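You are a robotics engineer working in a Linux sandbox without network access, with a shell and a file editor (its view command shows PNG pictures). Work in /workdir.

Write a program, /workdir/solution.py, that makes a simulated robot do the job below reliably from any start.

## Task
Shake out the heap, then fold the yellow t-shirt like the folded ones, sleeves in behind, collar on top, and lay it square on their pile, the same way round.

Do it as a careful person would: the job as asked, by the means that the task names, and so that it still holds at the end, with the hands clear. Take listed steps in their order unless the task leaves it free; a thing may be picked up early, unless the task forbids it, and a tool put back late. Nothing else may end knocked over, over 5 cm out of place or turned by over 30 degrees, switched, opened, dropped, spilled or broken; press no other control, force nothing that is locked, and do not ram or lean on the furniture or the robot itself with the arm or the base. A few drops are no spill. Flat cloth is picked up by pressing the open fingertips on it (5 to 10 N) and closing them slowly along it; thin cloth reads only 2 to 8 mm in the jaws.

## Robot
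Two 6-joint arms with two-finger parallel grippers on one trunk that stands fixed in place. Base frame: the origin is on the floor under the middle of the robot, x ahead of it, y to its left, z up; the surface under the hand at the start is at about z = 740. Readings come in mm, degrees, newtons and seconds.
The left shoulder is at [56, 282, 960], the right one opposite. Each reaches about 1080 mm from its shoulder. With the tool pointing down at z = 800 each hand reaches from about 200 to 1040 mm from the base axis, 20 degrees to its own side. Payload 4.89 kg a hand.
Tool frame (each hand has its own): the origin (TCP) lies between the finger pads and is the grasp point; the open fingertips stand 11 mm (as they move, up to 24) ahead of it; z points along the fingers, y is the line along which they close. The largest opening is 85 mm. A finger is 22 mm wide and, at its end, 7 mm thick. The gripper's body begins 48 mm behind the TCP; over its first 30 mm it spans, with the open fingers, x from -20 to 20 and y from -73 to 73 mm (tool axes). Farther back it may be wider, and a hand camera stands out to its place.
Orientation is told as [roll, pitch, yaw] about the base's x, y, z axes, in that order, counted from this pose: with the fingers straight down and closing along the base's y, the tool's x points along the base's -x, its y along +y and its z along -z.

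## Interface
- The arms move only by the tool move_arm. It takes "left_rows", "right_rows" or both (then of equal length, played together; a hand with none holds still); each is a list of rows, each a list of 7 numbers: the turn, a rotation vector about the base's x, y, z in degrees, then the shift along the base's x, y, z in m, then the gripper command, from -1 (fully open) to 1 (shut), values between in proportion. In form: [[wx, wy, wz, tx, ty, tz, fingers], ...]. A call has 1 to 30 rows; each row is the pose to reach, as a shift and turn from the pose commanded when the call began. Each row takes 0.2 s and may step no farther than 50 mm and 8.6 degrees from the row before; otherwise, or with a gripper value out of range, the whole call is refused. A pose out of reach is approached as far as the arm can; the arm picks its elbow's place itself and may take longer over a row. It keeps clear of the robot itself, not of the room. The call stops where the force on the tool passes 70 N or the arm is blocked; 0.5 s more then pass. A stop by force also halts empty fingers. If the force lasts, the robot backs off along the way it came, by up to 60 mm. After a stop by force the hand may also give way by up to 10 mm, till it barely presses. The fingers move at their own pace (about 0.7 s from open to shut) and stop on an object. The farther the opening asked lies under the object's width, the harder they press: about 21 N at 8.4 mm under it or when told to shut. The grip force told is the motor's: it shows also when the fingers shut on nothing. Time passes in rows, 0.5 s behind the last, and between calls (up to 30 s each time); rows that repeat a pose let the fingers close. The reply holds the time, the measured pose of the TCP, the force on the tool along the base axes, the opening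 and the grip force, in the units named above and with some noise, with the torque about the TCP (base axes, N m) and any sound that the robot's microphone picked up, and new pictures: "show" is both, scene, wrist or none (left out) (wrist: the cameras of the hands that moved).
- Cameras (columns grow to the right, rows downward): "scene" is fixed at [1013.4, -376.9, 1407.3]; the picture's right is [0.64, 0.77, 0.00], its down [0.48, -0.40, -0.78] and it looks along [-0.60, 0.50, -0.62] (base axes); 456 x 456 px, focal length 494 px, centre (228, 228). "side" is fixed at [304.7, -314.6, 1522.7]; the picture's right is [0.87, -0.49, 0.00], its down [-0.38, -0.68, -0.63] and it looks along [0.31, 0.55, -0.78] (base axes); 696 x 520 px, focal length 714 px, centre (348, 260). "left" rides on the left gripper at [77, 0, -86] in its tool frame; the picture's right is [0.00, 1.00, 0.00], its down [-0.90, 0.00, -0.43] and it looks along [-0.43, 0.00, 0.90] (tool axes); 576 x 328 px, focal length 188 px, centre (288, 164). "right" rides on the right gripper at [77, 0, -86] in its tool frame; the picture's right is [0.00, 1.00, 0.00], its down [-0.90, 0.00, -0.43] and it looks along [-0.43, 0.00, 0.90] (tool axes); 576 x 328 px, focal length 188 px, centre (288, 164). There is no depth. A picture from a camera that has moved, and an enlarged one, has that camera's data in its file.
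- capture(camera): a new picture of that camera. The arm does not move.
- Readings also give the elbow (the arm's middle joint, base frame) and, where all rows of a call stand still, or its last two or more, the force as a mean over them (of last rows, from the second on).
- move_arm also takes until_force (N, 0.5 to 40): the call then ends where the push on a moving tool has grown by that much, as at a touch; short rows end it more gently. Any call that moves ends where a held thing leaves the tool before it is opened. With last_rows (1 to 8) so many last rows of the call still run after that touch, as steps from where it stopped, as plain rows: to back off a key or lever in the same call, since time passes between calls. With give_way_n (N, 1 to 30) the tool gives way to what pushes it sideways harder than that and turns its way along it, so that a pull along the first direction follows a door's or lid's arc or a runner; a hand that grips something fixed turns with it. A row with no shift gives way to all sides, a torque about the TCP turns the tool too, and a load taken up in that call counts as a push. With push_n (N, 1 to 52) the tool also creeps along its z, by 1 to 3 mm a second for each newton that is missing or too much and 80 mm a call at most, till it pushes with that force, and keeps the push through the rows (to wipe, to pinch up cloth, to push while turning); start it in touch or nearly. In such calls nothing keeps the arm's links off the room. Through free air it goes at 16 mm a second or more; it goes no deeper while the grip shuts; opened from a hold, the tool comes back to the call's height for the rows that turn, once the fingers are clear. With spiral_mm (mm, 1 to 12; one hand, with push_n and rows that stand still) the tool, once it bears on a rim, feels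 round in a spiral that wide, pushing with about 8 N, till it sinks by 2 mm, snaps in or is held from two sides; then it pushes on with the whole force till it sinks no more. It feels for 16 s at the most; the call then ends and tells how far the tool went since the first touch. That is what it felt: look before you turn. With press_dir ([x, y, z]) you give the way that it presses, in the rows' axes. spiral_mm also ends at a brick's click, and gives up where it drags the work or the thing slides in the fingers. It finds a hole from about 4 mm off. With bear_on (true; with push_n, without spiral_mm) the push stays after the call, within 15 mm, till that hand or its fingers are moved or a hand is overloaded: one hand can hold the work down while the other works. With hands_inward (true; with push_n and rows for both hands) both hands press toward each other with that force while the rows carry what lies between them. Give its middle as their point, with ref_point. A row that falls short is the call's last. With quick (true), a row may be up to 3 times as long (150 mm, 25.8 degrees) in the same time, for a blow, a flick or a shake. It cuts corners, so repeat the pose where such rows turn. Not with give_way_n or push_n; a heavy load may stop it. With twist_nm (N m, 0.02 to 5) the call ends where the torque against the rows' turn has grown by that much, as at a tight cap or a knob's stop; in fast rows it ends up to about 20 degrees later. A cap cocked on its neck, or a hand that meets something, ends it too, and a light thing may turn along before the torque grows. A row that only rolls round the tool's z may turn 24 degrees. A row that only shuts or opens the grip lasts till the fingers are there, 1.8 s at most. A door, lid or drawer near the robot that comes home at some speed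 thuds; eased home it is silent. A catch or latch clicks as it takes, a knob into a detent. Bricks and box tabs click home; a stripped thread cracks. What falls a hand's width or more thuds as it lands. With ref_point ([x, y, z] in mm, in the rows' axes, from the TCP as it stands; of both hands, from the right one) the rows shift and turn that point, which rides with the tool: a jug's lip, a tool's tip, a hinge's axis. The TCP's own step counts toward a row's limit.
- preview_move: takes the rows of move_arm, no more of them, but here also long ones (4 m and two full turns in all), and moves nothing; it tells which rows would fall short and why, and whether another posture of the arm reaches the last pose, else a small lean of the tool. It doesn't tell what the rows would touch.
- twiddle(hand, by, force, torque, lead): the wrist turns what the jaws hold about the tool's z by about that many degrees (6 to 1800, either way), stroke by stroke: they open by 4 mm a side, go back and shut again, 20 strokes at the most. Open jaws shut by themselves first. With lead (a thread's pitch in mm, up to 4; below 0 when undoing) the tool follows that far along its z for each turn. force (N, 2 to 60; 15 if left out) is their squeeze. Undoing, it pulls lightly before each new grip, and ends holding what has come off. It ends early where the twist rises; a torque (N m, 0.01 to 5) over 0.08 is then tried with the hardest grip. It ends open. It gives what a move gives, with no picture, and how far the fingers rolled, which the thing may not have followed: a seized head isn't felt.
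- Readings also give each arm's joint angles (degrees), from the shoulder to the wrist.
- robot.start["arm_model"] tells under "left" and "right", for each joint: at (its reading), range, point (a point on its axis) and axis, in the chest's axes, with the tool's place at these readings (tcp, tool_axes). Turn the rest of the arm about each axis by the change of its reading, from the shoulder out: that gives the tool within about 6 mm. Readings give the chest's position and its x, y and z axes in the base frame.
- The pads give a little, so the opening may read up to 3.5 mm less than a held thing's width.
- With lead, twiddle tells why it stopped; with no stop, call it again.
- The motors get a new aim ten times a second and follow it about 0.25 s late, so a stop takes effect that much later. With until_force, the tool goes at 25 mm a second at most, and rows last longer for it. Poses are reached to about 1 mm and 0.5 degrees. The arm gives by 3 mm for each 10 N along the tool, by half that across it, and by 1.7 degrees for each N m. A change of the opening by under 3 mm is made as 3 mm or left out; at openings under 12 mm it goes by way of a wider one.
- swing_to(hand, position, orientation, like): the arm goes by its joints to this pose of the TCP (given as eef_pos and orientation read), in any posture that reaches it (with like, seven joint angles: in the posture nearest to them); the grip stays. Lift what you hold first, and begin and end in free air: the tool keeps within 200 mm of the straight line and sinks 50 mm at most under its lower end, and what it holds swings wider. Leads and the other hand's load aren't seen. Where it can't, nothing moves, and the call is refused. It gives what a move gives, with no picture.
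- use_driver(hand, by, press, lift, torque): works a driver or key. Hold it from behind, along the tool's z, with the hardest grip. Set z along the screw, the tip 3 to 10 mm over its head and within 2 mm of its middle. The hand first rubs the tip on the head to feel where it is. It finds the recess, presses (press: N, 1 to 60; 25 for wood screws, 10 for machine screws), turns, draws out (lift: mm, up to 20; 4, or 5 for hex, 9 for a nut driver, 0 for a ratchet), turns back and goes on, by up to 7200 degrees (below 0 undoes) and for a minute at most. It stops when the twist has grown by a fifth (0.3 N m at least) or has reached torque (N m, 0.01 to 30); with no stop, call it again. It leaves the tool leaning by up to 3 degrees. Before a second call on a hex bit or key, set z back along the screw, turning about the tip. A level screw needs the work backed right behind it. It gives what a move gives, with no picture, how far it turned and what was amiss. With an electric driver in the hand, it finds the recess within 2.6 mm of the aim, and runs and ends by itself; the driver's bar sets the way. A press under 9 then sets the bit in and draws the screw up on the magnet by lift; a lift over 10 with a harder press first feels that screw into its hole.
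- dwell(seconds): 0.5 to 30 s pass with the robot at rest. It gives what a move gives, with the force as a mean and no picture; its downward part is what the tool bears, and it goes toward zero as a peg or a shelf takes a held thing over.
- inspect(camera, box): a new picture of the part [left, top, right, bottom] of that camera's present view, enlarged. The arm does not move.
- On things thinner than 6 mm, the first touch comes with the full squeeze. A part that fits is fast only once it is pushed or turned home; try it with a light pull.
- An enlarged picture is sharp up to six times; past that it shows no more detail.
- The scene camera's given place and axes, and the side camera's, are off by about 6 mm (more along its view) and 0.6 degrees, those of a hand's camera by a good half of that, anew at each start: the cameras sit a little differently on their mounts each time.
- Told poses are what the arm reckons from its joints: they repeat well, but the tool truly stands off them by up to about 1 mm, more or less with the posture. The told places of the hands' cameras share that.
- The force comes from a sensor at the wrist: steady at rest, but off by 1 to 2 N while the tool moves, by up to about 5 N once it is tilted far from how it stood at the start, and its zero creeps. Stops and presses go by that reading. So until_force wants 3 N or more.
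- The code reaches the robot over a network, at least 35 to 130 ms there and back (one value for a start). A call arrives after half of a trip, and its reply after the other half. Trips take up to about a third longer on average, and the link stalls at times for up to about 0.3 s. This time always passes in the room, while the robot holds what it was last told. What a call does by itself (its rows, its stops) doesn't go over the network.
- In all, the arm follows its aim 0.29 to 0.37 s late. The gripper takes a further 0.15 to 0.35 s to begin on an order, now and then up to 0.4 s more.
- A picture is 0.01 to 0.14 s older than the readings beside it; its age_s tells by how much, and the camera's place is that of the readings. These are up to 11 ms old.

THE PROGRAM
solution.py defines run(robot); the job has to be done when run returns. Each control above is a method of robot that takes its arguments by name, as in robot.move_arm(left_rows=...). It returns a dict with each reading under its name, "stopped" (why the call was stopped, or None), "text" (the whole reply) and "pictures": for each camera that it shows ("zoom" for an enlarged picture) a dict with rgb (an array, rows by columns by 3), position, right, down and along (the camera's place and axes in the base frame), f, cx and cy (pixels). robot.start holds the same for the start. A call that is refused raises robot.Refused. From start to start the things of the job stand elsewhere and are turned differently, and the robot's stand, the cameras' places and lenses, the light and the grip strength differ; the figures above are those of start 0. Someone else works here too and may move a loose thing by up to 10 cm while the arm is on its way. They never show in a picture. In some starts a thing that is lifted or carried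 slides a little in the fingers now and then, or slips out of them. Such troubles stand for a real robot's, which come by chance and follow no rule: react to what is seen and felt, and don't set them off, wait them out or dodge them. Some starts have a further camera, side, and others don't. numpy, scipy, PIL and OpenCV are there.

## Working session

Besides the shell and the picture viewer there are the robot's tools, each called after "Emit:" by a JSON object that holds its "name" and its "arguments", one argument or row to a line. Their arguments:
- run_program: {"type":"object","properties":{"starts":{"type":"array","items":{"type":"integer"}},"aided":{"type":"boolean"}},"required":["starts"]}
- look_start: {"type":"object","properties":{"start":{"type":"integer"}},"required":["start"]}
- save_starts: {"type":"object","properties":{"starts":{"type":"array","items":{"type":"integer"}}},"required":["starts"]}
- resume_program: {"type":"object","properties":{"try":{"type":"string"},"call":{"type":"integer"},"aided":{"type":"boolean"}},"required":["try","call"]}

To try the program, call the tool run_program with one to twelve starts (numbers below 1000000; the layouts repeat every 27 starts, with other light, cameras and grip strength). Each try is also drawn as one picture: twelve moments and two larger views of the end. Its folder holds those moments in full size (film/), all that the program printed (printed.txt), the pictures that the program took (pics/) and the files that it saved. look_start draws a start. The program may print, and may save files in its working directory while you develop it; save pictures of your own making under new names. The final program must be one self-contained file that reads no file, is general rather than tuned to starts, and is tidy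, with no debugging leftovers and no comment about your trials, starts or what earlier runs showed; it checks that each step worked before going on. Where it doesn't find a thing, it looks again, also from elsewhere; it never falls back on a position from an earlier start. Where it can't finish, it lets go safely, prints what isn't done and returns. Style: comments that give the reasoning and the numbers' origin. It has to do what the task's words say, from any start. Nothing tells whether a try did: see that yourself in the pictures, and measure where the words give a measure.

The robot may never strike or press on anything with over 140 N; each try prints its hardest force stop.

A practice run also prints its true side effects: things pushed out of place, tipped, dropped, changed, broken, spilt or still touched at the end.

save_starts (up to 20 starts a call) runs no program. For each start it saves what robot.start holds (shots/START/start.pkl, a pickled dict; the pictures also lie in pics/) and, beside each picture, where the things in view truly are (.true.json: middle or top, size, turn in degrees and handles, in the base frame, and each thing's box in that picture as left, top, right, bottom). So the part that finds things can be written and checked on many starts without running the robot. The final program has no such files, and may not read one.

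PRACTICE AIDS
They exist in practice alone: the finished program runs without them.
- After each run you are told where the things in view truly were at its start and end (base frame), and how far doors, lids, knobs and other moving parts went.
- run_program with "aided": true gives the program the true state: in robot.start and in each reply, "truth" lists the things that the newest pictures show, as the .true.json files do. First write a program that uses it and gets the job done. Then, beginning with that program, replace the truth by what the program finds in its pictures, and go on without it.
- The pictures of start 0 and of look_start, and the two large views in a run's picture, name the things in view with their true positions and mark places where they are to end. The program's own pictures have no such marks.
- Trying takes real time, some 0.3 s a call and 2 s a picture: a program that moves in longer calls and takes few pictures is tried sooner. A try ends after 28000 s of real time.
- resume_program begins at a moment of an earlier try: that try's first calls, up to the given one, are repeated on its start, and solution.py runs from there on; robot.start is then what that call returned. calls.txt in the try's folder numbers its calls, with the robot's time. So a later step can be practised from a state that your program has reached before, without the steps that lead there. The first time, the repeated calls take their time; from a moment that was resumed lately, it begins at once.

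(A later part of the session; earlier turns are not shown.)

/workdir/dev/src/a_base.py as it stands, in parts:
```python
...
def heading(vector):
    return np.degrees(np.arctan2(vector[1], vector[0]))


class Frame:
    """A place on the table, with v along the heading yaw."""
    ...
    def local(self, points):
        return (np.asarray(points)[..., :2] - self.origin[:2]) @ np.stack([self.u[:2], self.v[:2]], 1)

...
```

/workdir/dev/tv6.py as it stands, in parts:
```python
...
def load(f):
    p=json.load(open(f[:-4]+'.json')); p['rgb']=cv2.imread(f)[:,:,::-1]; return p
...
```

```bash
cd /workdir; cat dev/src/t6.py; cat dev/src/z_dbg.py; cat dev/sm.sh; cat dev/km.py; cat dev/m.py; cat dev/chk.py
```

```text
B=dict(hem=74,short=14,depth=30,arc=120,land=120,tip=25,apart=55,lean=46)
VARS=[{},dict(hem=70),dict(hem=78),dict(apart=45),dict(apart=66),dict(depth=42),dict(arc=40),dict(arc=170),dict(tip=0),dict(tip=50),dict(land=100),dict(short=28)]
_pinch0=Job.pinch
def _pinch(self,grips,gap=40.):
    for k in range(3):
        if _pinch0(self,grips,gap): return True
        log('# MISS',[self.arms.gap(h) for h in grips])
        self.arms.go({h:[self.arms.shifted(h,4*UP,gap)]*4+[self.arms.shifted(h,40*UP,gap)] for h in grips},step=14)
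Job.pinch=_pinch
def run(robot):
    try: run_(robot)
    except Exception as e:
        import traceback; log(traceback.format_exc()); print('EXC',repr(e)[:100])
def run_(robot):
    global FOLD_AT_HEM,HEM_SHORT
    n=start_no(); V={**B,**VARS[(n//27-1)%len(VARS)]}
    log('# V',VARS[(n//27-1)%len(VARS)]); FOLD_AT_HEM=V['hem']; HEM_SHORT=V['short']
    def hold(h,f,v,z,tip=0.,gap=0.):
        axes=down(f.yaw-90); u=V['apart']
        if h=='right': return Pose(f(u,v,z),turn(f.u,tip)@axes,gap)
        axes=turn(f.u,tip)@turn(f.v,-V['lean'])@axes
        return Pose(f(-u,v,z)-11*axes[:,0],axes,gap)
    self=Job(robot); top=self.pile_top=780.; arms=self.arms; T=self.table
    shirt = self.see_open_shirt().frame
    self.calibrate(shirt)
    pile = self.see_pile(None, 0.)
    shirt = self.see_open_shirt(shirt).frame
    shirt = self.fold_side(shirt, -1, 65)
    shirt = self.fold_side(shirt, 1)
    strip = self.see_shape(shirt(0, 225), shirt.yaw, 380, 6, shirt.yaw + 90)
    zoomed_top(self,'hem',strip.frame.moved(v=130),T+5); zoomed_top(self,'sleeves',strip.frame.moved(v=320),T+5)
    frame = self.fold_hem(strip)
    bundle = self.see_shape(frame(0, 335), frame.yaw, 340, 10, frame.yaw)
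    goal=bundle.frame(20,55)
    self.slide(bundle.frame(0,105), goal, bundle.frame.yaw, -180, T + 15, 4)
    bundle = self.see_shape(goal, bundle.frame.yaw - 175, 340, 10, bundle.frame.yaw - 90)
    zoomed_top(self,'bundle',bundle.frame.moved(v=114),T+10)
    f=bundle.frame.moved(yaw=180); d=V['depth']; L=bundle.length; G=d+26
    arms.travel({h:hold(h,f,-d+G/2,T+60,0,G) for h in HANDS},T+70)
    arms.go({h:[hold(h,f,-d+G/2,T+20,0,G)] for h in HANDS},step=20)
    arms.go({h:[hold(h,f,-d+G/2,T+5,0,G)]*3 for h in HANDS},step=5)
    arms.go({h:[hold(h,f,-d+g/2,T+5,0,g) for g in list(np.linspace(G,0,9)[1:])+[0,0,0]] for h in HANDS})
    H=L-d+20
    arms.go({h:[hold(h,f,-d-V['arc']*(1-np.cos(a)),T+5+(H+55)*np.sin(a)) for a in np.linspace(0,np.pi/2,12)[1:]] for h in HANDS})
    e=-114+d-4; t=V['tip']; l=V['land']
    arms.go({h:[hold(h,pile,l,top+H+15,min(t,10))] for h in HANDS},step=30)
    tell(robot.capture(camera='right'),'hang',pile)
    way=[(l-5,H-18,min(t,12)),(l+(e-l)*0.35,0.66*H,t*0.5),(l+(e-l)*0.76,0.31*H,t*0.8),(e,12,t)]
    arms.go({h:[hold(h,pile,v,top+z,tt) for v,z,tt in way] for h in HANDS},step=22)
    upward=turn(pile.u,t)@pile.v; g=26.; W={}
    for h in HANDS:
        p=arms.aim[h]; k=0.8*np.sin(np.radians(t)); o=Pose(p.tip+upward*g/2*k,p.axes,g)
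        W[h]=[Pose(p.tip+upward*x/2*k,p.axes,x) for x in (8,17,g,g)]+[o._replace(tip=o.tip-(d+8)*pile.v+8*UP),o._replace(tip=o.tip-(d+20)*pile.v+70*UP)]
    arms.go(W,step=14)
    arms.go({'left':[left_eye(pile(0,0,800),pile.yaw-80,400,62)]})
    watch_left(self,'free',pile(0,0,top+20),pile,280)
    laid = self.see_shape(pile.origin, pile.yaw, 380, self.pile_top + 10 - self.table, pile.yaw - 90)
    zoomed_top(self,'pile',pile,top+10)
    tell(_LAST['r'],'end',pile); log('# laid rel',rel(pile,laid.frame))


# ======================================================== DEBUG
import time as _time
np.set_printoptions(precision=1,suppress=True,linewidth=220)
_T0=_time.time()
_LOG=open('log.txt','w',buffering=1)
_LAST={}
def log(*a): print(*a,file=_LOG)
def fmt(x):
    if isinstance(x,Frame): return f"F({x.origin[0]:.1f},{x.origin[1]:.1f},{x.yaw:.1f})"
    if isinstance(x,tuple): return '('+' '.join(f"{k}={fmt(v)}" for k,v in zip(getattr(x,'_fields',range(9)),x))+')'
    if isinstance(x,(float,np.floating)): return f"{x:.2f}"
    return str(x)
def note(*a): log('#',*map(fmt,a))
_pic0=None
def peek(job,tag,P,size=380):
    robot=job.robot
    if tag in ('hang','laid'):
        cams=[c for c in ('scene','side') if c in robot.start['pictures']]
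        if not PEEK_ALL: return
    else: cams=['right']
    for c in cams:
        r=robot.capture(camera=c) if c!='right' else _LAST['r']; pic=r['pictures'][c]
        uv,z=projp(pic,P); q=size/2*pic['f']/z; H,W=pic['rgb'].shape[:2]
        q=min(q,H/2-1); x=np.clip(uv[0],q,W-q); y=np.clip(uv[1],q,H-q)
        z=robot.inspect(camera=c,box=[int(x-q),int(y-q),int(x+q),int(y+q)])['pictures']['zoom']
        _LAST['n']=_LAST.get('n',0)+1
        cv2.imwrite(f"k{_LAST['n']:02d}_{tag}.png",z['rgb'][:,:,::-1])
    for t in r.get('truth',[]): log('   T',tag,{k:v for k,v in t.items() if k not in ('box','size','foot_top_z','tilt')})
PEEK_ALL=False
def _picture(self):
    _LAST['r']=self.robot.capture(camera='right'); return remounted(_LAST['r']['pictures']['right'],self.mount)
Job.picture=_picture

_play0=Arms._play
def _play(self,rows,options):
    ok=_play0(self,rows,options); L=self.reading
    s=f"  [{_time.time()-_T0:4.0f}r {L['time_s']:5.1f}s] n={len(rows)} ok={ok} { {k:v for k,v in options.items() if k!='show'} or ''}"
    for h in rows[0]:
        m=self.measured(h)
        s+=f" | {h[0]} tip {m.tip} miss {np.linalg.norm(m.tip-rows[-1][h].tip):.1f} F {np.array(L[h+'_ft_force'])} g {L[h+'_finger_gap']}/{L[h+'_finger_force']} sf {max(shortfall(h,r[h]) for r in rows):.0f}"
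    log(s)
    extra=[l for l in L['text'].split('\n') if not l.startswith(('left_','right_','chest','time_s')) and 'joints allow' not in l and 'force on the tool changed' not in l]
    if extra: log('      >>',extra)
    return ok
Arms._play=_play
def truth(reading,name):
    for t in reading.get('truth',[]):
        if name in t['name']: return t
def true_shirt(reading):
    t=truth(reading,'yellow'); c=np.array(t['own_corners']); o=(c[0]+c[1])/2
    return Frame(o,heading(np.array(t['neck'])-o))
def true_pile(reading,name='green'):
    t=truth(reading,name); return t and Frame(t['centre'],t['yaw']+90)
def rel(A,B): return 'none' if A is None or B is None else f"{A.local(B.origin)} {wrap(B.yaw-A.yaw):.1f}"
def projp(pic,P):
    d=np.asarray(P,float)-np.array(pic['position']); z=d@np.array(pic['along'])
    return np.array([pic['cx']+pic['f']*(d@np.array(pic['right']))/z, pic['cy']+pic['f']*(d@np.array(pic['down']))/z]),z
def zoom(robot,P,size=380,cams=('scene','side')):
    for c in cams:
        if c not in robot.start['pictures'] and c in ('side',): 
            try: pic=robot.capture(camera=c)['pictures'][c]
            except Exception: continue
        pic=robot.start['pictures'][c] if c in ('scene','side') and c in robot.start['pictures'] else robot.capture(camera=c)['pictures'][c]
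        uv,z=projp(pic,P); r=size/2*pic['f']/z; H,W=pic['rgb'].shape[:2]
        r=min(r,H/2-1); x=np.clip(uv[0],r,W-r); y=np.clip(uv[1],r,H-r)
        robot.inspect(camera=c,box=[int(x-r),int(y-r),int(x+r),int(y+r)])
def watch(job,tag,P,frame,size=420,cams=('side',)):
    robot=job.robot
    for c in cams:
        r=robot.capture(camera=c); pic=r['pictures'][c]
        uv,z=projp(pic,P); q=size/2*pic['f']/z; H,W=pic['rgb'].shape[:2]
        q=min(q,H/2-1); x=np.clip(uv[0],q,W-q); y=np.clip(uv[1],q,H-q)
        z=robot.inspect(camera=c,box=[int(x-q),int(y-q),int(x+q),int(y+q)])['pictures']['zoom'] if c in('side','scene') else pic
        _LAST['n']=_LAST.get('n',0)+1
        cv2.imwrite(f"k{_LAST['n']:02d}_{tag}.png",z['rgb'][:,:,::-1])
    tell(r,tag,frame)
def tell(r,tag,frame):
    t=truth(r,'yellow')
    if t:
        c=np.array(t['own_corners']+[t['neck']]); c=np.c_[frame.local(c),c[:,2]].round().astype(int)
        k=np.array(t['corners']); k=frame.local(k).round().astype(int)
        log('   W',tag,'hem',*c[:2].tolist(),'slv',*c[2:4].tolist(),'neck',c[4].tolist(),'top',t['top_z'],'box',*k.tolist(),'pile',rel(frame,true_pile(r)))
import os,re
def start_no():
    m=re.search(r'start(\d+)',os.getcwd()); return int(m.group(1)) if m else None
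def left_eye(P,hd,dist,pitch=68):
    """pose of the left hand from which its camera sees P, looking along heading hd"""
    F=Frame(P,hd); axes=turn(F.u,pitch)@down(hd)
    ray=turn(F.u,pitch+8)@-UP
    cam=np.asarray(P,float)-dist*ray
    return Pose(cam-77*axes[:,0]+(86+11)*axes[:,2],axes,OPEN)
def watch_left(job,tag,P,frame,size=340):
    r=job.robot.capture(camera='left'); pic=r['pictures']['left']
    uv,z=projp(pic,P); q=size/2*pic['f']/z; H,W=pic['rgb'].shape[:2]
    q=min(q,H/2-1); x=np.clip(uv[0],q,W-q); y=np.clip(uv[1],q,H-q)
    z=job.robot.inspect(camera='left',box=[int(x-q),int(y-q),int(x+q),int(y+q)])['pictures']['zoom']
    _LAST['n']=_LAST.get('n',0)+1
    cv2.imwrite(f"k{_LAST['n']:02d}_{tag}.png",z['rgb'][::-1,::-1,::-1])
    tell(r,tag,frame)
def topview(job,tag,pic,frame,z,half=160):
    g=np.arange(-half,half,0.5); P=frame.world(np.stack(np.meshgrid(g,-g),-1))
    im=cv2.remap(pic['rgb'][:,:,::-1],in_picture(pic,P,z).astype('f4')-0.5,None,cv2.INTER_CUBIC)
    for m,c in ((0,(255,0,0)),(25,(0,0,255)),(-25,(0,0,255))):
        cv2.rectangle(im,(int(2*(half-94.5-m)),int(2*(half-114.5-m))),(int(2*(half+94.5+m)),int(2*(half+114.5+m))),c,1)
    _LAST['n']=_LAST.get('n',0)+1
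    cv2.imwrite(f"k{_LAST['n']:02d}_{tag}.png",im)
def zoomed_top(job,tag,frame,z,size=340):
    pic=_LAST['r']['pictures']['right']; uv,d=projp(pic,frame(0,0,z)); q=size/2*pic['f']/d*1.15; H,W=pic['rgb'].shape[:2]
    q=min(q,H/2-1); x=np.clip(uv[0],q,W-q); y=np.clip(uv[1],q,H-q)
    zp=job.robot.inspect(camera='right',box=[int(x-q),int(y-q),int(x+q),int(y+q)])['pictures']['zoom']
    topview(job,tag,remounted(zp,job.mount),frame,z)
#!/bin/bash
for d in "$@"; do echo "== ${d##*start} $(grep '# V' $d/log.txt | cut -c5-) $(grep 'laid rel' $d/log.txt | cut -c11-) $(grep '# shape' $d/log.txt | tail -1 | sed 's/.*length/length/')"; grep -E 'W end' $d/log.txt | cut -c10-200; done
import sys,cv2,numpy as np,glob
# km.py height tags(comma or all) dirs... : one row per run (wrapped)
h=int(sys.argv[1]); tags=sys.argv[2].split(','); rows=[]
for d in sys.argv[3:]:
    ims=[]
    for f in sorted(glob.glob(d+'/k[0-9]*.png')):
        if tags!=['all'] and f[:-4].split('_')[-1] not in tags: continue
        im=cv2.imread(f); H,W=im.shape[:2]
        if W>H*1.2: im=im[:,(W-int(H*1.15))//2:(W+int(H*1.15))//2]
        im=cv2.resize(im,(int(im.shape[1]*h/H),h),interpolation=cv2.INTER_AREA if h<H else cv2.INTER_CUBIC)
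        cv2.putText(im,d.split('start')[-1]+' '+f.split('/')[-1][1:-4],(3,14),0,0.5,(0,0,255),1); ims.append(im)
    row=[]
    for im in ims:
        if sum(i.shape[1] for i in row)+im.shape[1]>2000: rows.append(np.hstack(row)); row=[]
        row.append(im)
    if row: rows.append(np.hstack(row))
per=max(1,1950//max(r.shape[1] for r in rows))
rows=[np.hstack(rows[i:i+per]) for i in range(0,len(rows),per)]
W=max(r.shape[1] for r in rows)
cv2.imwrite('/workdir/dev/o.png',np.vstack([np.pad(r,((0,0),(0,W-r.shape[1]),(0,0))) for r in rows]))
import sys,cv2,numpy as np,glob
# montage: m.py cols height files...
cols=int(sys.argv[1]); h=int(sys.argv[2]); fs=sys.argv[3:]
ims=[]
for f in fs:
    im=cv2.imread(f); im=cv2.resize(im,(int(im.shape[1]*h/im.shape[0]),h),interpolation=cv2.INTER_AREA if h<im.shape[0] else cv2.INTER_CUBIC)
    cv2.putText(im,f.split('/')[-1][:-4],(3,14),0,0.45,(0,0,255),1); ims.append(im)
rows=[np.hstack(ims[i:i+cols]) for i in range(0,len(ims),cols)]
W=max(r.shape[1] for r in rows)
cv2.imwrite('/workdir/dev/o.png',np.vstack([np.pad(r,((0,0),(0,W-r.shape[1]),(0,0))) for r in rows]))
import sys; sys.path.insert(0,'/workdir/dev')
exec(open('/workdir/dev/src/a_base.py').read())
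def joints(hand,pose):
    R=pose.axes; d=tcp(pose)-242*R[:,2]-ARM_BASE[hand]
    q1=np.arctan2(d[1],d[0])-np.arcsin(WRIST_ASIDE[hand]/max(np.hypot(*d[:2]),135))
    a=np.array([np.cos(q1),np.sin(q1),0]); l=np.cross(UP,a); ax5=np.cross(R[:,2],l); ax5/=np.linalg.norm(ax5)
    q7=np.degrees(np.arctan2(-np.cross(ax5,-R[:,0])@R[:,2],ax5@-R[:,0])); q6=np.degrees(np.arccos(R[:,2]@l))
    return dict(sf=round(shortfall(hand,pose)),q1=round(np.degrees(q1)),q6=round(q6),q7=round(q7),W=(d+ARM_BASE[hand]).round(),link=ax5.round(1))
def grip(hand,frame,u,v,z,th=0.,lean=35.,gap=0.):
    axes=down(frame.yaw-90)
    if hand=='left': axes=turn(frame.v,-lean)@axes
    return Pose(frame(u,v,z),turn(frame.u,th)@axes,gap)
if __name__=='__main__':
  f=Frame((474.7,-137.2),44.5).moved(u=80,v=-89)
  for th in (0,30,60,70,80):
    for h,u in (('left',-58),('right',58)):
        print(th,h,joints(h,grip(h,f,u,-85,735,th)))
  pile=Frame((796,-370),48.8)
  for v,z,t in ((-100,1000,0),(0,950,-15),(75,794,-30),(120,850,-30)):
    for h,u in (('left',-58),('right',58)): print(v,h,joints(h,grip(h,pile,u,v,z,t,50)))
```

```bash
cd /workdir; ls; ls runs | tail -30; cat start0/pics/000_side.true.json 2>/dev/null | head -80; ls start0/pics; python3 dev/km.py 300 hem,sleeves,bundle,pile runs/022_start30 runs/022_start327 runs/022_start57 runs/022_start84
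```

```text
__pycache__
dev
pics
runs
shots
solution.py
start0
020_start246
020_start273
020_start30
020_start300
020_start57
020_start84
021_start111
021_start138
021_start165
021_start192
021_start219
021_start246
021_start273
021_start30
021_start300
021_start327
021_start57
021_start84
022_start111
022_start138
022_start165
022_start192
022_start219
022_start246
022_start273
022_start30
022_start300
022_start327
022_start57
022_start84
000_left.json
000_left.png
000_right.json
000_right.png
000_scene.json
000_scene.png
000_side.json
000_side.png
```

View /workdir/start0/pics/000_side.png

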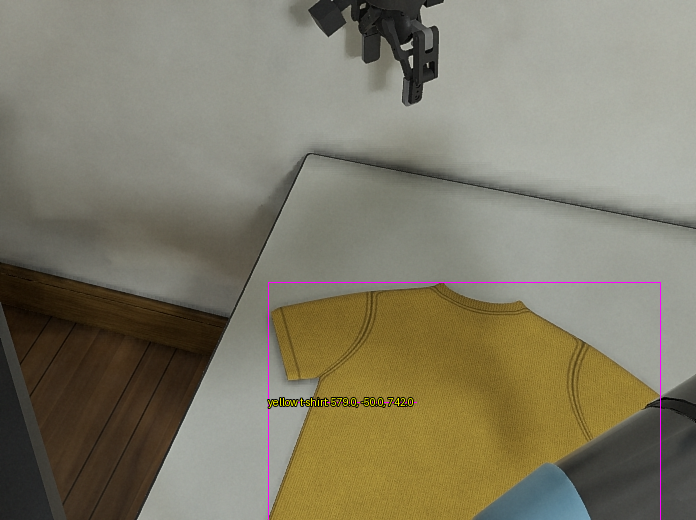

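View /workdir/dev/o.png

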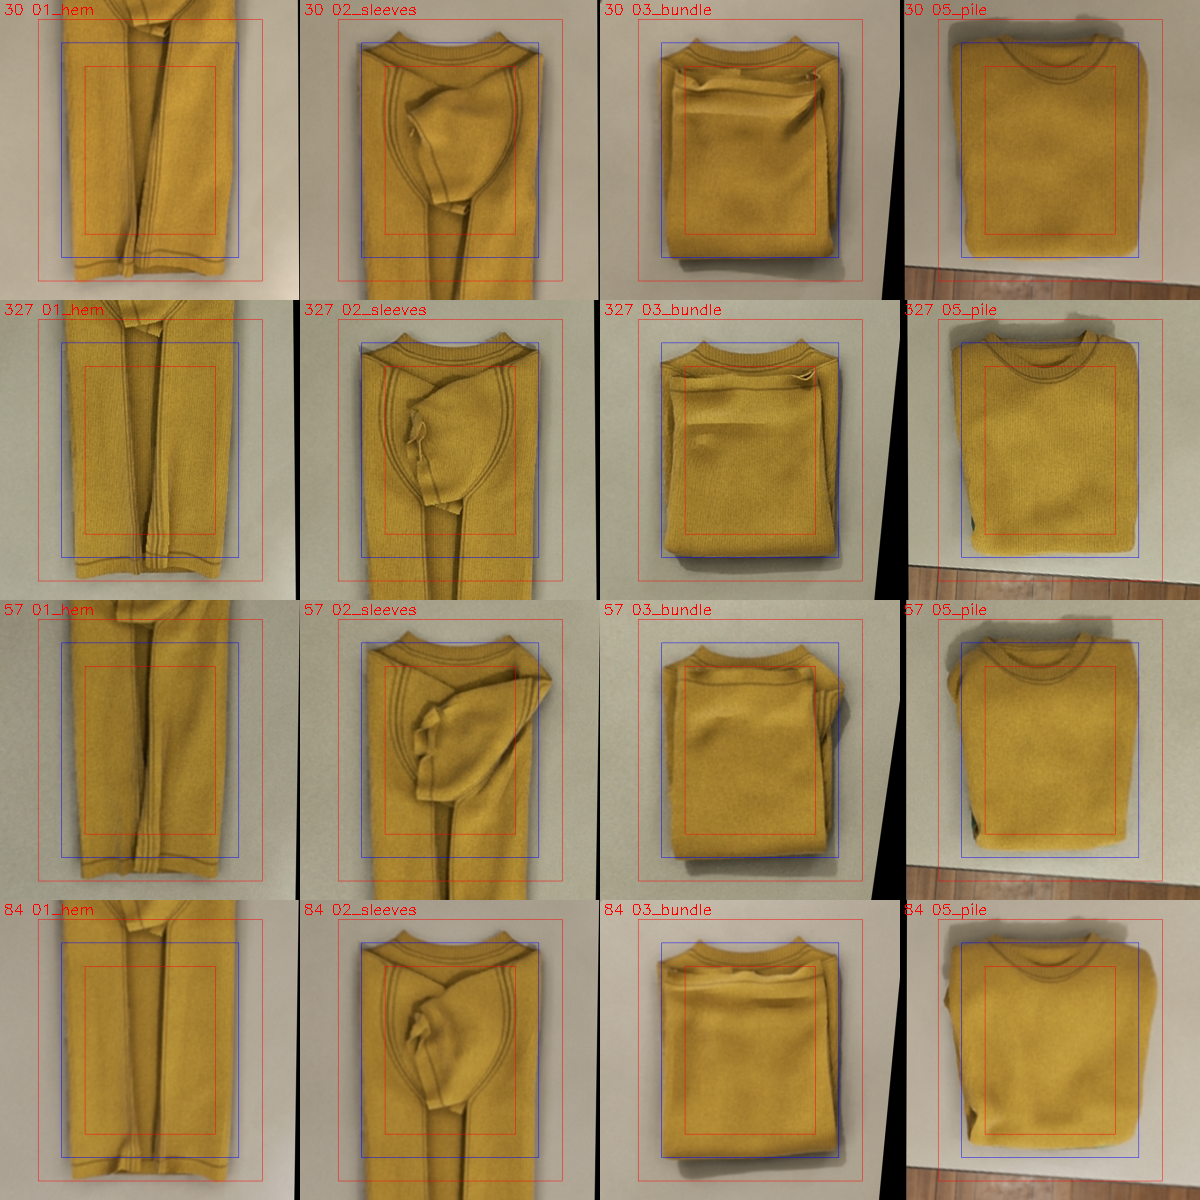

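```bash
cd /workdir; ls shots | head -50; ls shots/3 shots/3/pics; cat shots/3/pics/*right.true.json | head -120; cat runs/022_start30/printed.txt; cat runs/022_start30/log.txt | cut -c1-260
```

```text
0
1
10
1031
104
11
12
123456
13
14
15
16
17
18
19
2
20
20011
21
22
23
24
25
250001
26
3
4
400003
5
50
5003
555555
6
7
700001
77
77777
8
850000
9
999999
shots/3:
pics
start.pkl

shots/3/pics:
000_left.json
000_left.png
000_left.true.json
000_right.json
000_right.png
000_right.true.json
000_scene.json
000_scene.png
000_scene.true.json
000_side.json
000_side.png
000_side.true.json
{"time_s": 0.0, "things": [{"name": "yellow t-shirt", "centre": [643.0, 23.0, 742.0], "corners": [[552.0, 285.0, 743.0], [361.0, -16.0, 742.0], [591.0, -257.0, 742.0], [900.0, -80.0, 743.0]], "top_z": 748.0, "own_corners": [[591.0, -257.0, 742.0], [361.0, -16.0, 742.0], [552.0, 285.0, 743.0], [900.0, -80.0, 743.0]], "lies_open": 1.0, "neck": [790.0, 163.0, 742.0], "box": [341, 0, 576, 199]}, {"name": "folded green t-shirt", "centre": [796.0, -370.0, 771.0], "size": [189.0, 229.0, 21.0], "yaw": -42.0, "tilt": 0, "foot_top_z": [761.0, 782.0], "box": [223, 109, 339, 213]}, {"name": "folded blue t-shirt", "centre": [809.0, -365.0, 750.0], "size": [189.0, 229.0, 21.0], "yaw": -44.0, "tilt": 0, "foot_top_z": [738.0, 762.0]}]}# V {}
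  [   2r   3.2s] n=12 ok=True  | l tip [430.  330.2 950.3] miss 0.3 F [-0.2 -0.8  0.2] g 85.2/0.0 sf -295 | r tip [ 555.1   14.8 1182.8] miss 0.4 F [-0.4  0.2  0.5] g 85.2/0.0 sf -80
# shirt (frame=F(474.3,-143.2,43.5) share=0.95 cover=0.77 error=2.31) False
  [   5r   5.7s] n=8 ok=True  | l tip [430.1 330.  950.3] miss 0.3 F [ 0.2 -0.5  0.3] g 85.2/0.0 sf -450 | r tip [ 627.2    1.3 1183.5] miss 0.6 F [-0.3  0.5  0.3] g 85.2/0.1 sf -43
# shirt (frame=F(478.8,-142.4,43.4) share=0.93 cover=0.92 error=2.73) True
  [   7r   7.4s] n=4 ok=True  | l tip [430.  329.8 949.2] miss 0.8 F [ 0.1 -0.5  0. ] g 85.2/0.1 sf -450 | r tip [ 631.5    2.3 1183.3] miss 0.4 F [-0.4  0.3  0.4] g 85.2/0.0 sf -39
  [  11r  11.1s] n=14 ok=True  | l tip [430.  329.8 950.2] miss 0.2 F [ 0.  -0.4  0.1] g 85.2/0.1 sf -450 | r tip [ 636.1   18.4 1042.2] miss 0.9 F [-0.1 -0.3  1.6] g 85.2/0.0 sf -39
  [  17r  16.7s] n=24 ok=True  | l tip [429.9 329.8 950.2] miss 0.3 F [-0.1 -0.1 -0.3] g 85.2/0.1 sf -450 | r tip [ 648.1    5.9 1042.8] miss 0.4 F [-0.8  0.4  0.5] g 85.2/0.1 sf -104
# mount [ 3.2  1.7 -5.4 -0.2  0.3  0.1] 1.13
  [  21r  20.0s] n=12 ok=True  | l tip [429.8 330.3 950.1] miss 0.4 F [-0.3 -0.2  0.1] g 85.2/0.0 sf -450 | r tip [ 732.5 -389.7 1024. ] miss 1.0 F [0.3 0.7 0.2] g 85.2/0.0 sf -103
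  [  23r  22.0s] n=6 ok=True  | l tip [429.8 330.3 950.1] miss 0.4 F [ 0.2 -0.2  0.3] g 85.2/0.1 sf -450 | r tip [ 789.  -374.2 1092.1] miss 1.0 F [-0.1  0.1  0.1] g 85.2/0.1 sf -74
# pile (frame=F(795.3,-371.0,48.7) share=1.00 cover=1.00 error=1.12)
  [  27r  25.2s] n=12 ok=True  | l tip [430.  330.  950.1] miss 0.1 F [ 0.1 -0.7 -0.3] g 85.2/0.1 sf -450 | r tip [ 631.6    1.9 1183.1] miss 0.2 F [-0.3 -0.3  0.9] g 85.2/0.1 sf -39
# shirt (frame=F(474.5,-136.9,43.5) share=1.00 cover=1.00 error=1.60) True
  [  31r  28.9s] n=14 ok=True  | r tip [383.7  -5.3 790.2] miss 0.4 F [-0.1  0.6  0.6] g 40.0/0.0 sf -39 | l tip [548.9 261.3 789.5] miss 0.6 F [-0.2 -0.4  0.2] g 39.6/0.0 sf -391
  [  36r  30.3s] n=3 ok=True  | r tip [384.2  -4.8 746.7] miss 0.7 F [ 0.  -0.1  0.6] g 40.0/0.0 sf -386 | l tip [549.5 261.5 745.4] miss 0.9 F [ 0.  -0.3  0.2] g 39.6/0.1 sf -399
  [  68r  33.4s] n=12 ok=True {'push_n': 6, 'press_dir': [0, 0, -1]} | r tip [397.8 -19.  742.3] miss 3.8 F [-1.2  2.1  6.3] g 4.4/5.7 sf -391 | l tip [563.  247.3 741.9] miss 4.2 F [-1.1  1.6  5.5] g 2.8/39.8 sf -385
  [ 113r  35.3s] n=4 ok=True  | r tip [352.5  26.9 745.6] miss 2.6 F [ 0.1 -0.1  0.3] g 4.4/5.5 sf -382 | l tip [518.  293.4 745.5] miss 2.6 F [-0.2 -1.   0.1] g 2.8/40.0 sf -385
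  [ 172r  39.0s] n=14 ok=True  | r tip [436.  -59.9 752.5] miss 2.6 F [-1.3  0.7  2.5] g 4.0/4.1 sf -362 | l tip [674.4 127.9 752.8] miss 2.4 F [0.3 0.9 1.5] g 2.8/39.5 sf -49
  [ 203r  42.5s] n=11 ok=True  | l tip [701.7 100.  820.7] miss 2.7 F [0.5 0.8 0.8] g 22.0/0.1 sf -3 | r tip [462.2 -88.5 820.9] miss 2.6 F [-1.   0.6  1.8] g 22.0/0.0 sf -336
  [ 207r  44.8s] n=8 ok=True  | r tip [ 556.4 -188.2  787.5] miss 2.7 F [-0.6 -0.4  0.8] g 40.4/0.0 sf -336 | l tip [831.3 -37.5 787.9] miss 2.3 F [0.4 0.  0.2] g 40.4/0.0 sf -2
  [ 212r  46.2s] n=3 ok=True  | r tip [ 556.7 -188.   743.7] miss 2.5 F [-0.6  0.2  1.1] g 40.4/0.1 sf -364 | l tip [831.4 -37.2 743.4] miss 2.7 F [ 0.  -0.4  0.5] g 40.4/0.0 sf -12
  [ 261r  50.0s] n=12 ok=True {'push_n': 6, 'press_dir': [0, 0, -1]} | r tip [ 542.8 -173.5  742.2] miss 3.9 F [ 0.4 -0.6  4.6] g 2.8/39.9 sf -368 | l tip [818.8 -23.5 741.8] miss 4.5 F [ 0.9 -1.9  5.8] g 2.0/39.4 sf -15
  [ 313r  53.5s] n=14 ok=True  | r tip [460.3 -85.2 753.7] miss 1.3 F [-0.9 -1.   0.9] g 2.8/39.5 sf -377 | l tip [659.6 143.7 751.4] miss 4.0 F [-0.8 -0.4 -1. ] g 2.0/39.6 sf -49
  [ 341r  56.9s] n=11 ok=True  | l tip [632.6 172.2 819.7] miss 4.1 F [-1.1 -0.7 -1. ] g 22.0/0.1 sf -396 | r tip [433.5 -57.4 821.6] miss 1.8 F [-1.  -0.4 -0.1] g 22.0/0.1 sf -363
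  [ 345r  60.4s] n=14 ok=True  | l tip [429.2 331.3 946.4] miss 3.9 F [ 0.1 -0.3  0. ] g 85.2/0.1 sf -432 | r tip [ 584.5   73.9 1021.3] miss 1.7 F [-0.2  0.   0.2] g 85.2/0.0 sf -118
# shape (frame=F(428.8,-92.8,43.6) length=442.29 widths=[160.7 193.2] bulge=2.86)
  [ 351r  64.0s] n=12 ok=True  | l tip [390.1 -47.3 793. ] miss 0.7 F [ 0.  -0.4  0.1] g 39.6/0.1 sf -333 | r tip [ 473.4 -132.9  792.9] miss 0.7 F [-0.3  0.7  1.3] g 40.8/0.0 sf -118
  [ 358r  65.3s] n=3 ok=True  | l tip [390.  -47.3 749.3] miss 0.8 F [-0.3 -0.2  0.2] g 39.6/0.0 sf -340 | r tip [ 473.8 -132.9  748.9] miss 1.0 F [-0.1  0.4  0.9] g 40.8/0.0 sf -410
  [ 393r  68.4s] n=12 ok=True {'push_n': 6, 'press_dir': [0, 0, -1]} | l tip [405.  -33.8 744.2] miss 4.9 F [-1.1 -1.7  5.2] g 4.0/9.6 sf -344 | r tip [ 487.3 -119.1  744. ] miss 5.1 F [-0.7 -1.6  6.4] g 4.8/5.4 sf -394
# hem drag 5.00
  [ 413r  70.2s] n=2 ok=True  | l tip [401.1 -35.6 749.2] miss 2.9 F [ 0.3 -0.3 -0.1] g 4.0/8.9 sf -346 | r tip [ 484.3 -123.5  750.2] miss 1.9 F [-0.3  0.4  1.2] g 2.4/39.8 sf -394
  [ 470r  75.4s] n=22 ok=True  | l tip [660.5 211.  762.3] miss 2.8 F [ 0.5 -0.7  0.5] g 4.0/10.0 sf -274 | r tip [744.  123.3 763.2] miss 1.9 F [-0.5  0.2  1.4] g 2.4/39.9 sf -37
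  [ 503r  79.1s] n=11 ok=True  | l tip [688.7 238.5 809.9] miss 2.9 F [-0.2  0.   0.2] g 24.0/0.0 sf -249 | r tip [772.1 150.4 810.6] miss 2.0 F [0.  0.2 0.6] g 24.4/0.1 sf 8
  [ 507r  83.0s] n=15 ok=True  | l tip [429.7 330.2 946.6] miss 3.4 F [ 0.2 -0.5  0. ] g 85.2/0.1 sf -237 | r tip [682.5 147.6 981.3] miss 1.9 F [ 0.  -0.2  0.7] g 85.2/0.1 sf 2
# shape (frame=F(580.0,51.5,43.2) length=228.25 widths=[178.1 194.5] bulge=3.91)
  [ 513r  85.5s] n=8 ok=True  | r tip [656.5 123.  769.9] miss 0.4 F [-0.4 -0.1  1.3] g 85.2/0.1 sf -22
  [ 543r  87.7s] n=12 ok=False {'until_force': 4} | r tip [656.7 123.4 750.9] miss 25.9 F [-0.5  0.   3.4] g 85.2/0.2 sf -105
  [ 655r  93.1s] n=23 ok=True  | r tip [633.5  74.2 750.3] miss 0.8 F [-0.2  0.6  4.2] g 85.2/0.7 sf -107
  [ 671r  94.2s] n=2 ok=True  | r tip [633.6  74.8 799.8] miss 1.2 F [-1.   0.4  0.3] g 85.2/0.1 sf -151
  [ 674r  98.0s] n=15 ok=True  | l tip [430.3 330.1 949.6] miss 0.5 F [ 0.  -0.5  0.1] g 85.2/0.0 sf -450 | r tip [646.4  60.6 982. ] miss 1.2 F [-0.4  0.2  0.3] g 85.2/0.1 sf -100
# shape (frame=F(706.1,151.4,-132.3) length=233.10 widths=[177.4 194.6] bulge=0.87)
  [ 681r 100.9s] n=10 ok=True  | l tip [669.8 181.9 809. ] miss 1.1 F [-1.3 -0.5 -1.6] g 56.0/0.2 sf -418 | r tip [745.5 112.4 800. ] miss 0.5 F [-0.3 -0.2  0.9] g 56.4/0.0 sf -37
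  [ 687r 102.1s] n=2 ok=True  | l tip [669.9 182.2 768.6] miss 0.8 F [-1.2 -0.1 -1.2] g 56.0/0.0 sf -413 | r tip [745.3 112.8 760. ] miss 0.2 F [-0.1 -0.2  1.1] g 56.4/0.0 sf -41
  [ 707r 103.8s] n=5 ok=True  | l tip [669.6 182.  755.3] miss 2.4 F [-0.9  0.1  4. ] g 56.0/0.8 sf -410 | r tip [745.6 112.9 747.8] miss 2.8 F [-1.2 -0.2  5.3] g 56.8/1.6 sf -43
  [ 759r 106.8s] n=11 ok=True  | l tip [651.5 161.6 755.5] miss 2.7 F [0.7 0.1 3.3] g 7.6/9.5 sf -412 | r tip [727.1  92.8 748.7] miss 3.8 F [0.6 1.7 6.6] g 6.8/13.8 sf -47
  [ 807r 109.7s] n=11 ok=True  | l tip [ 570.2   72.3 1031.3] miss 0.3 F [-0.8  0.3 -1.6] g 7.2/7.8 sf -418 | r tip [ 646.2    3.4 1023.4] miss 0.5 F [ 0.2 -0.1  0.7] g 6.0/10.9 sf -64
  [ 843r 113.2s] n=14 ok=True  | l tip [ 837.7 -251.3 1025.4] miss 0.9 F [-1.2 -0.2 -1.3] g 7.2/7.8 sf -26 | r tip [ 915.5 -317.6 1017.9] miss 0.7 F [-0.4 -0.3  1.2] g 6.0/10.6 sf -21
   W hang hem [-23, 110, 849] [42, 111, 834] slv [-30, 126, 873] [27, 119, 858] neck [-1, 134, 797] top 1037.0 box [-111, 130] [-92, 89] [69, 71] [85, 128] pile [-0.1  1.2] -0.7
  [ 903r 117.4s] n=17 ok=True  | l tip [ 699.  -408.   800.4] miss 1.3 F [-1.  -0.2  1.4] g 6.8/7.6 sf 1 | r tip [ 779.  -473.2  793.8] miss 1.8 F [1.4 0.7 5.9] g 4.8/39.7 sf -33
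  [ 935r 120.6s] n=12 ok=True  | l tip [ 669.4 -442.5  872. ] miss 1.1 F [-1.   0.1 -2.3] g 26.4/0.2 sf 13 | r tip [ 748.6 -508.   864. ] miss 0.4 F [-0.2 -1.1  1.2] g 26.4/0.0 sf -251
  [ 936r 122.7s] n=6 ok=True  | l tip [ 577.6 -238.   959.6] miss 1.3 F [-1.1 -0.3 -1.8] g 85.2/0.1 sf -30
   W free hem [-22, 62, 785] [45, 58, 786] slv [-36, 59, 793] [23, 60, 783] neck [4, 122, 768] top 815.0 box [-105, 114] [-80, -109] [78, -101] [95, 117] pile [-0.1  1.2] -0.7
  [ 942r 126.8s] n=16 ok=True  | l tip [430.4 329.2 950.2] miss 0.9 F [-0.3 -0.7  0.2] g 85.2/0.0 sf -231 | r tip [ 804.5 -378.4 1022.9] miss 0.7 F [-0.7 -0.6  0.9] g 85.2/0.0 sf -95
# shape (frame=F(721.9,-458.9,49.7) length=235.80 widths=[180.5 210.3] bulge=1.91)
   W end hem [-22, 62, 785] [45, 58, 786] slv [-36, 59, 793] [23, 60, 783] neck [4, 122, 768] top 815.0 box [-105, 114] [-80, -109] [78, -101] [95, 117] pile [-0.1  1.2] -0.7
# laid rel [   2.8 -114.6] 0.9
```

```bash
cd /workdir; grep -n -B4 -A8 MISS runs/022_*/log.txt | cut -c1-250 | head -40; echo; grep -h "push_n" runs/02[0-2]_*/log.txt | grep -o "g [0-9.]*/" | sort | uniq -c | sort -k3 -n | head -30
cat > dev/lay.py <<'E'
import json,glob,sys,numpy as np
exec(open('/workdir/dev/src/a_base.py').read())
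L={}
for n in range(27):
    T={}
    for f in glob.glob(f'/workdir/shots/{n}/pics/*.true.json'):
        for t in json.load(open(f))['things']: T[t['name']]=t
    y=T['yellow t-shirt']; c=np.array(y['own_corners']); o=(c[0]+c[1])/2
    S=Frame(o,heading(np.array(y['neck'])-o)); g=T.get('folded green t-shirt')
    P=g and Frame(g['centre'],g['yaw']+90); L[n]=(S,P)
    if __name__=='__main__': print(n,o.round(),round(S.yaw),g and (g['centre'],round(P.yaw),g['foot_top_z'],g['size'],S.local(P.origin).round()),[k for k in T if 'yellow' not in k and 'green t' not in k])
E
python3 dev/lay.py; ls runs/022_start30/pics | tail -22
```

```text
      3 g 0.0/
      1 g 0.7/
      1 g 1.2/
      1 g 1.5/
      1 g 1.9/
      2 g 2.0/
      2 g 2.4/
      1 g 2.5/
     11 g 2.8/
     13 g 2.9/
      8 g 3.1/
     47 g 3.2/
      5 g 3.5/
     32 g 3.6/
      8 g 3.8/
      9 g 4.0/
      5 g 4.1/
     14 g 4.4/
      9 g 4.5/
     15 g 4.8/
      2 g 5.1/
      3 g 5.2/
      3 g 5.3/
      1 g 5.5/
      5 g 5.6/
      1 g 5.9/
      4 g 6.0/
      5 g 6.4/
      1 g 6.5/
      3 g 6.8/
0 [ 413. -212.  742.] 44 ([764.0, -405.0, 771.0], 56, [761.0, 782.0], [189.0, 229.0, 21.0], array([383., 117.])) ['folded blue t-shirt']
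1 [ 441. -150.  742.] 42 ([789.0, -350.0, 771.0], 58, [761.0, 782.0], [189.0, 229.0, 21.0], array([382., 123.])) ['folded blue t-shirt']
2 [ 431. -212.  742.] 52 ([793.0, -417.0, 771.0], 60, [761.0, 782.0], [189.0, 229.0, 21.0], array([412.,  61.])) ['folded blue t-shirt']
3 [ 476. -136.  742.] 44 ([796.0, -370.0, 771.0], 48, [761.0, 782.0], [189.0, 229.0, 21.0], array([390.,  70.])) ['folded blue t-shirt']
4 [ 482. -247.  742.] 46 ([807.0, -448.0, 771.0], 46, [761.0, 782.0], [189.0, 229.0, 21.0], array([372.,  84.])) ['folded blue t-shirt']
5 [ 480. -156.  742.] 50 ([876.0, -352.0, 771.0], 45, [761.0, 782.0], [189.0, 229.0, 21.0], array([428., 108.])) ['folded blue t-shirt']
6 [ 490. -192.  742.] 44 ([893.0, -380.0, 771.0], 52, [761.0, 782.0], [189.0, 229.0, 21.0], array([416., 157.])) ['folded blue t-shirt']
7 [ 468. -174.  742.] 46 ([777.0, -338.0, 771.0], 46, [761.0, 782.0], [189.0, 229.0, 21.0], array([337.,  95.])) ['folded blue t-shirt']
8 [ 488. -194.  742.] 45 ([898.0, -391.0, 771.0], 41, [761.0, 782.0], [189.0, 229.0, 21.0], array([428., 152.])) ['folded blue t-shirt']
9 [ 447. -278.  742.] 41 ([850.0, -467.0, 771.0], 39, [761.0, 782.0], [189.0, 229.0, 21.0], array([407., 180.])) ['folded blue t-shirt']
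10 [ 458. -167.  742.] 49 ([831.0, -405.0, 771.0], 57, [761.0, 782.0], [189.0, 229.0, 21.0], array([437.,  67.])) ['folded blue t-shirt']
11 [ 454. -186.  742.] 46 ([797.0, -353.0, 771.0], 48, [761.0, 782.0], [189.0, 229.0, 21.0], array([363., 117.])) ['folded blue t-shirt']
12 [ 505. -194.  742.] 44 ([882.0, -359.0, 771.0], 31, [761.0, 782.0], [189.0, 229.0, 21.0], array([381., 156.])) ['folded blue t-shirt']
13 [ 472. -150.  742.] 50 ([837.0, -404.0, 771.0], 42, [761.0, 782.0], [189.0, 229.0, 21.0], array([442.,  43.])) ['folded blue t-shirt']
14 [ 458. -236.  742.] 50 ([798.0, -428.0, 771.0], 65, [761.0, 782.0], [189.0, 229.0, 21.0], array([385.,  69.])) ['folded blue t-shirt']
15 [ 492. -248.  742.] 44 ([856.0, -486.0, 771.0], 54, [761.0, 782.0], [189.0, 229.0, 21.0], array([424.,  95.])) ['folded blue t-shirt']
16 [ 476. -240.  742.] 41 ([880.0, -489.0, 771.0], 44, [761.0, 782.0], [189.0, 229.0, 21.0], array([454., 140.])) ['folded blue t-shirt']
17 [ 492. -202.  742.] 44 ([844.0, -445.0, 771.0], 46, [761.0, 782.0], [189.0, 229.0, 21.0], array([419.,  86.])) ['folded blue t-shirt']
18 [ 448. -273.  742.] 42 ([876.0, -505.0, 771.0], 55, [761.0, 782.0], [189.0, 229.0, 21.0], array([459., 160.])) ['folded blue t-shirt']
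19 [ 426. -142.  742.] 38 ([786.0, -419.0, 771.0], 34, [761.0, 782.0], [189.0, 229.0, 21.0], array([440., 109.])) ['folded blue t-shirt']
20 [ 460. -110.  742.] 44 ([843.0, -354.0, 771.0], 48, [761.0, 782.0], [189.0, 229.0, 21.0], array([443., 103.])) ['folded blue t-shirt']
21 [ 390. -230.  742.] 46 ([767.0, -416.0, 771.0], 38, [761.0, 782.0], [189.0, 229.0, 21.0], array([401., 126.])) ['folded blue t-shirt']
22 [ 488. -146.  742.] 49 ([823.0, -303.0, 771.0], 46, [761.0, 782.0], [189.0, 229.0, 21.0], array([355., 104.])) ['folded blue t-shirt']
23 [ 462. -275.  742.] 42 None []
24 [ 454. -227.  742.] 47 ([807.0, -431.0, 771.0], 68, [761.0, 782.0], [189.0, 229.0, 21.0], array([397.,  93.])) ['folded blue t-shirt']
25 [ 464. -224.  742.] 47 ([855.0, -397.0, 771.0], 22, [761.0, 782.0], [189.0, 229.0, 21.0], array([404., 140.])) ['folded blue t-shirt']
26 [ 428. -158.  742.] 47 ([786.0, -349.0, 771.0], 48, [761.0, 782.0], [189.0, 229.0, 21.0], array([392., 107.])) ['folded blue t-shirt']
038_right.json
038_right.png
039_zoom.json
039_zoom.png
040_zoom.json
040_zoom.png
052_right.json
052_right.png
059_right.json
059_right.png
060_zoom.json
060_zoom.png
070_right.json
070_right.png
075_left.json
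075_left.png
076_zoom.json
076_zoom.png
079_right.json
079_right.png
080_zoom.json
080_zoom.png
```

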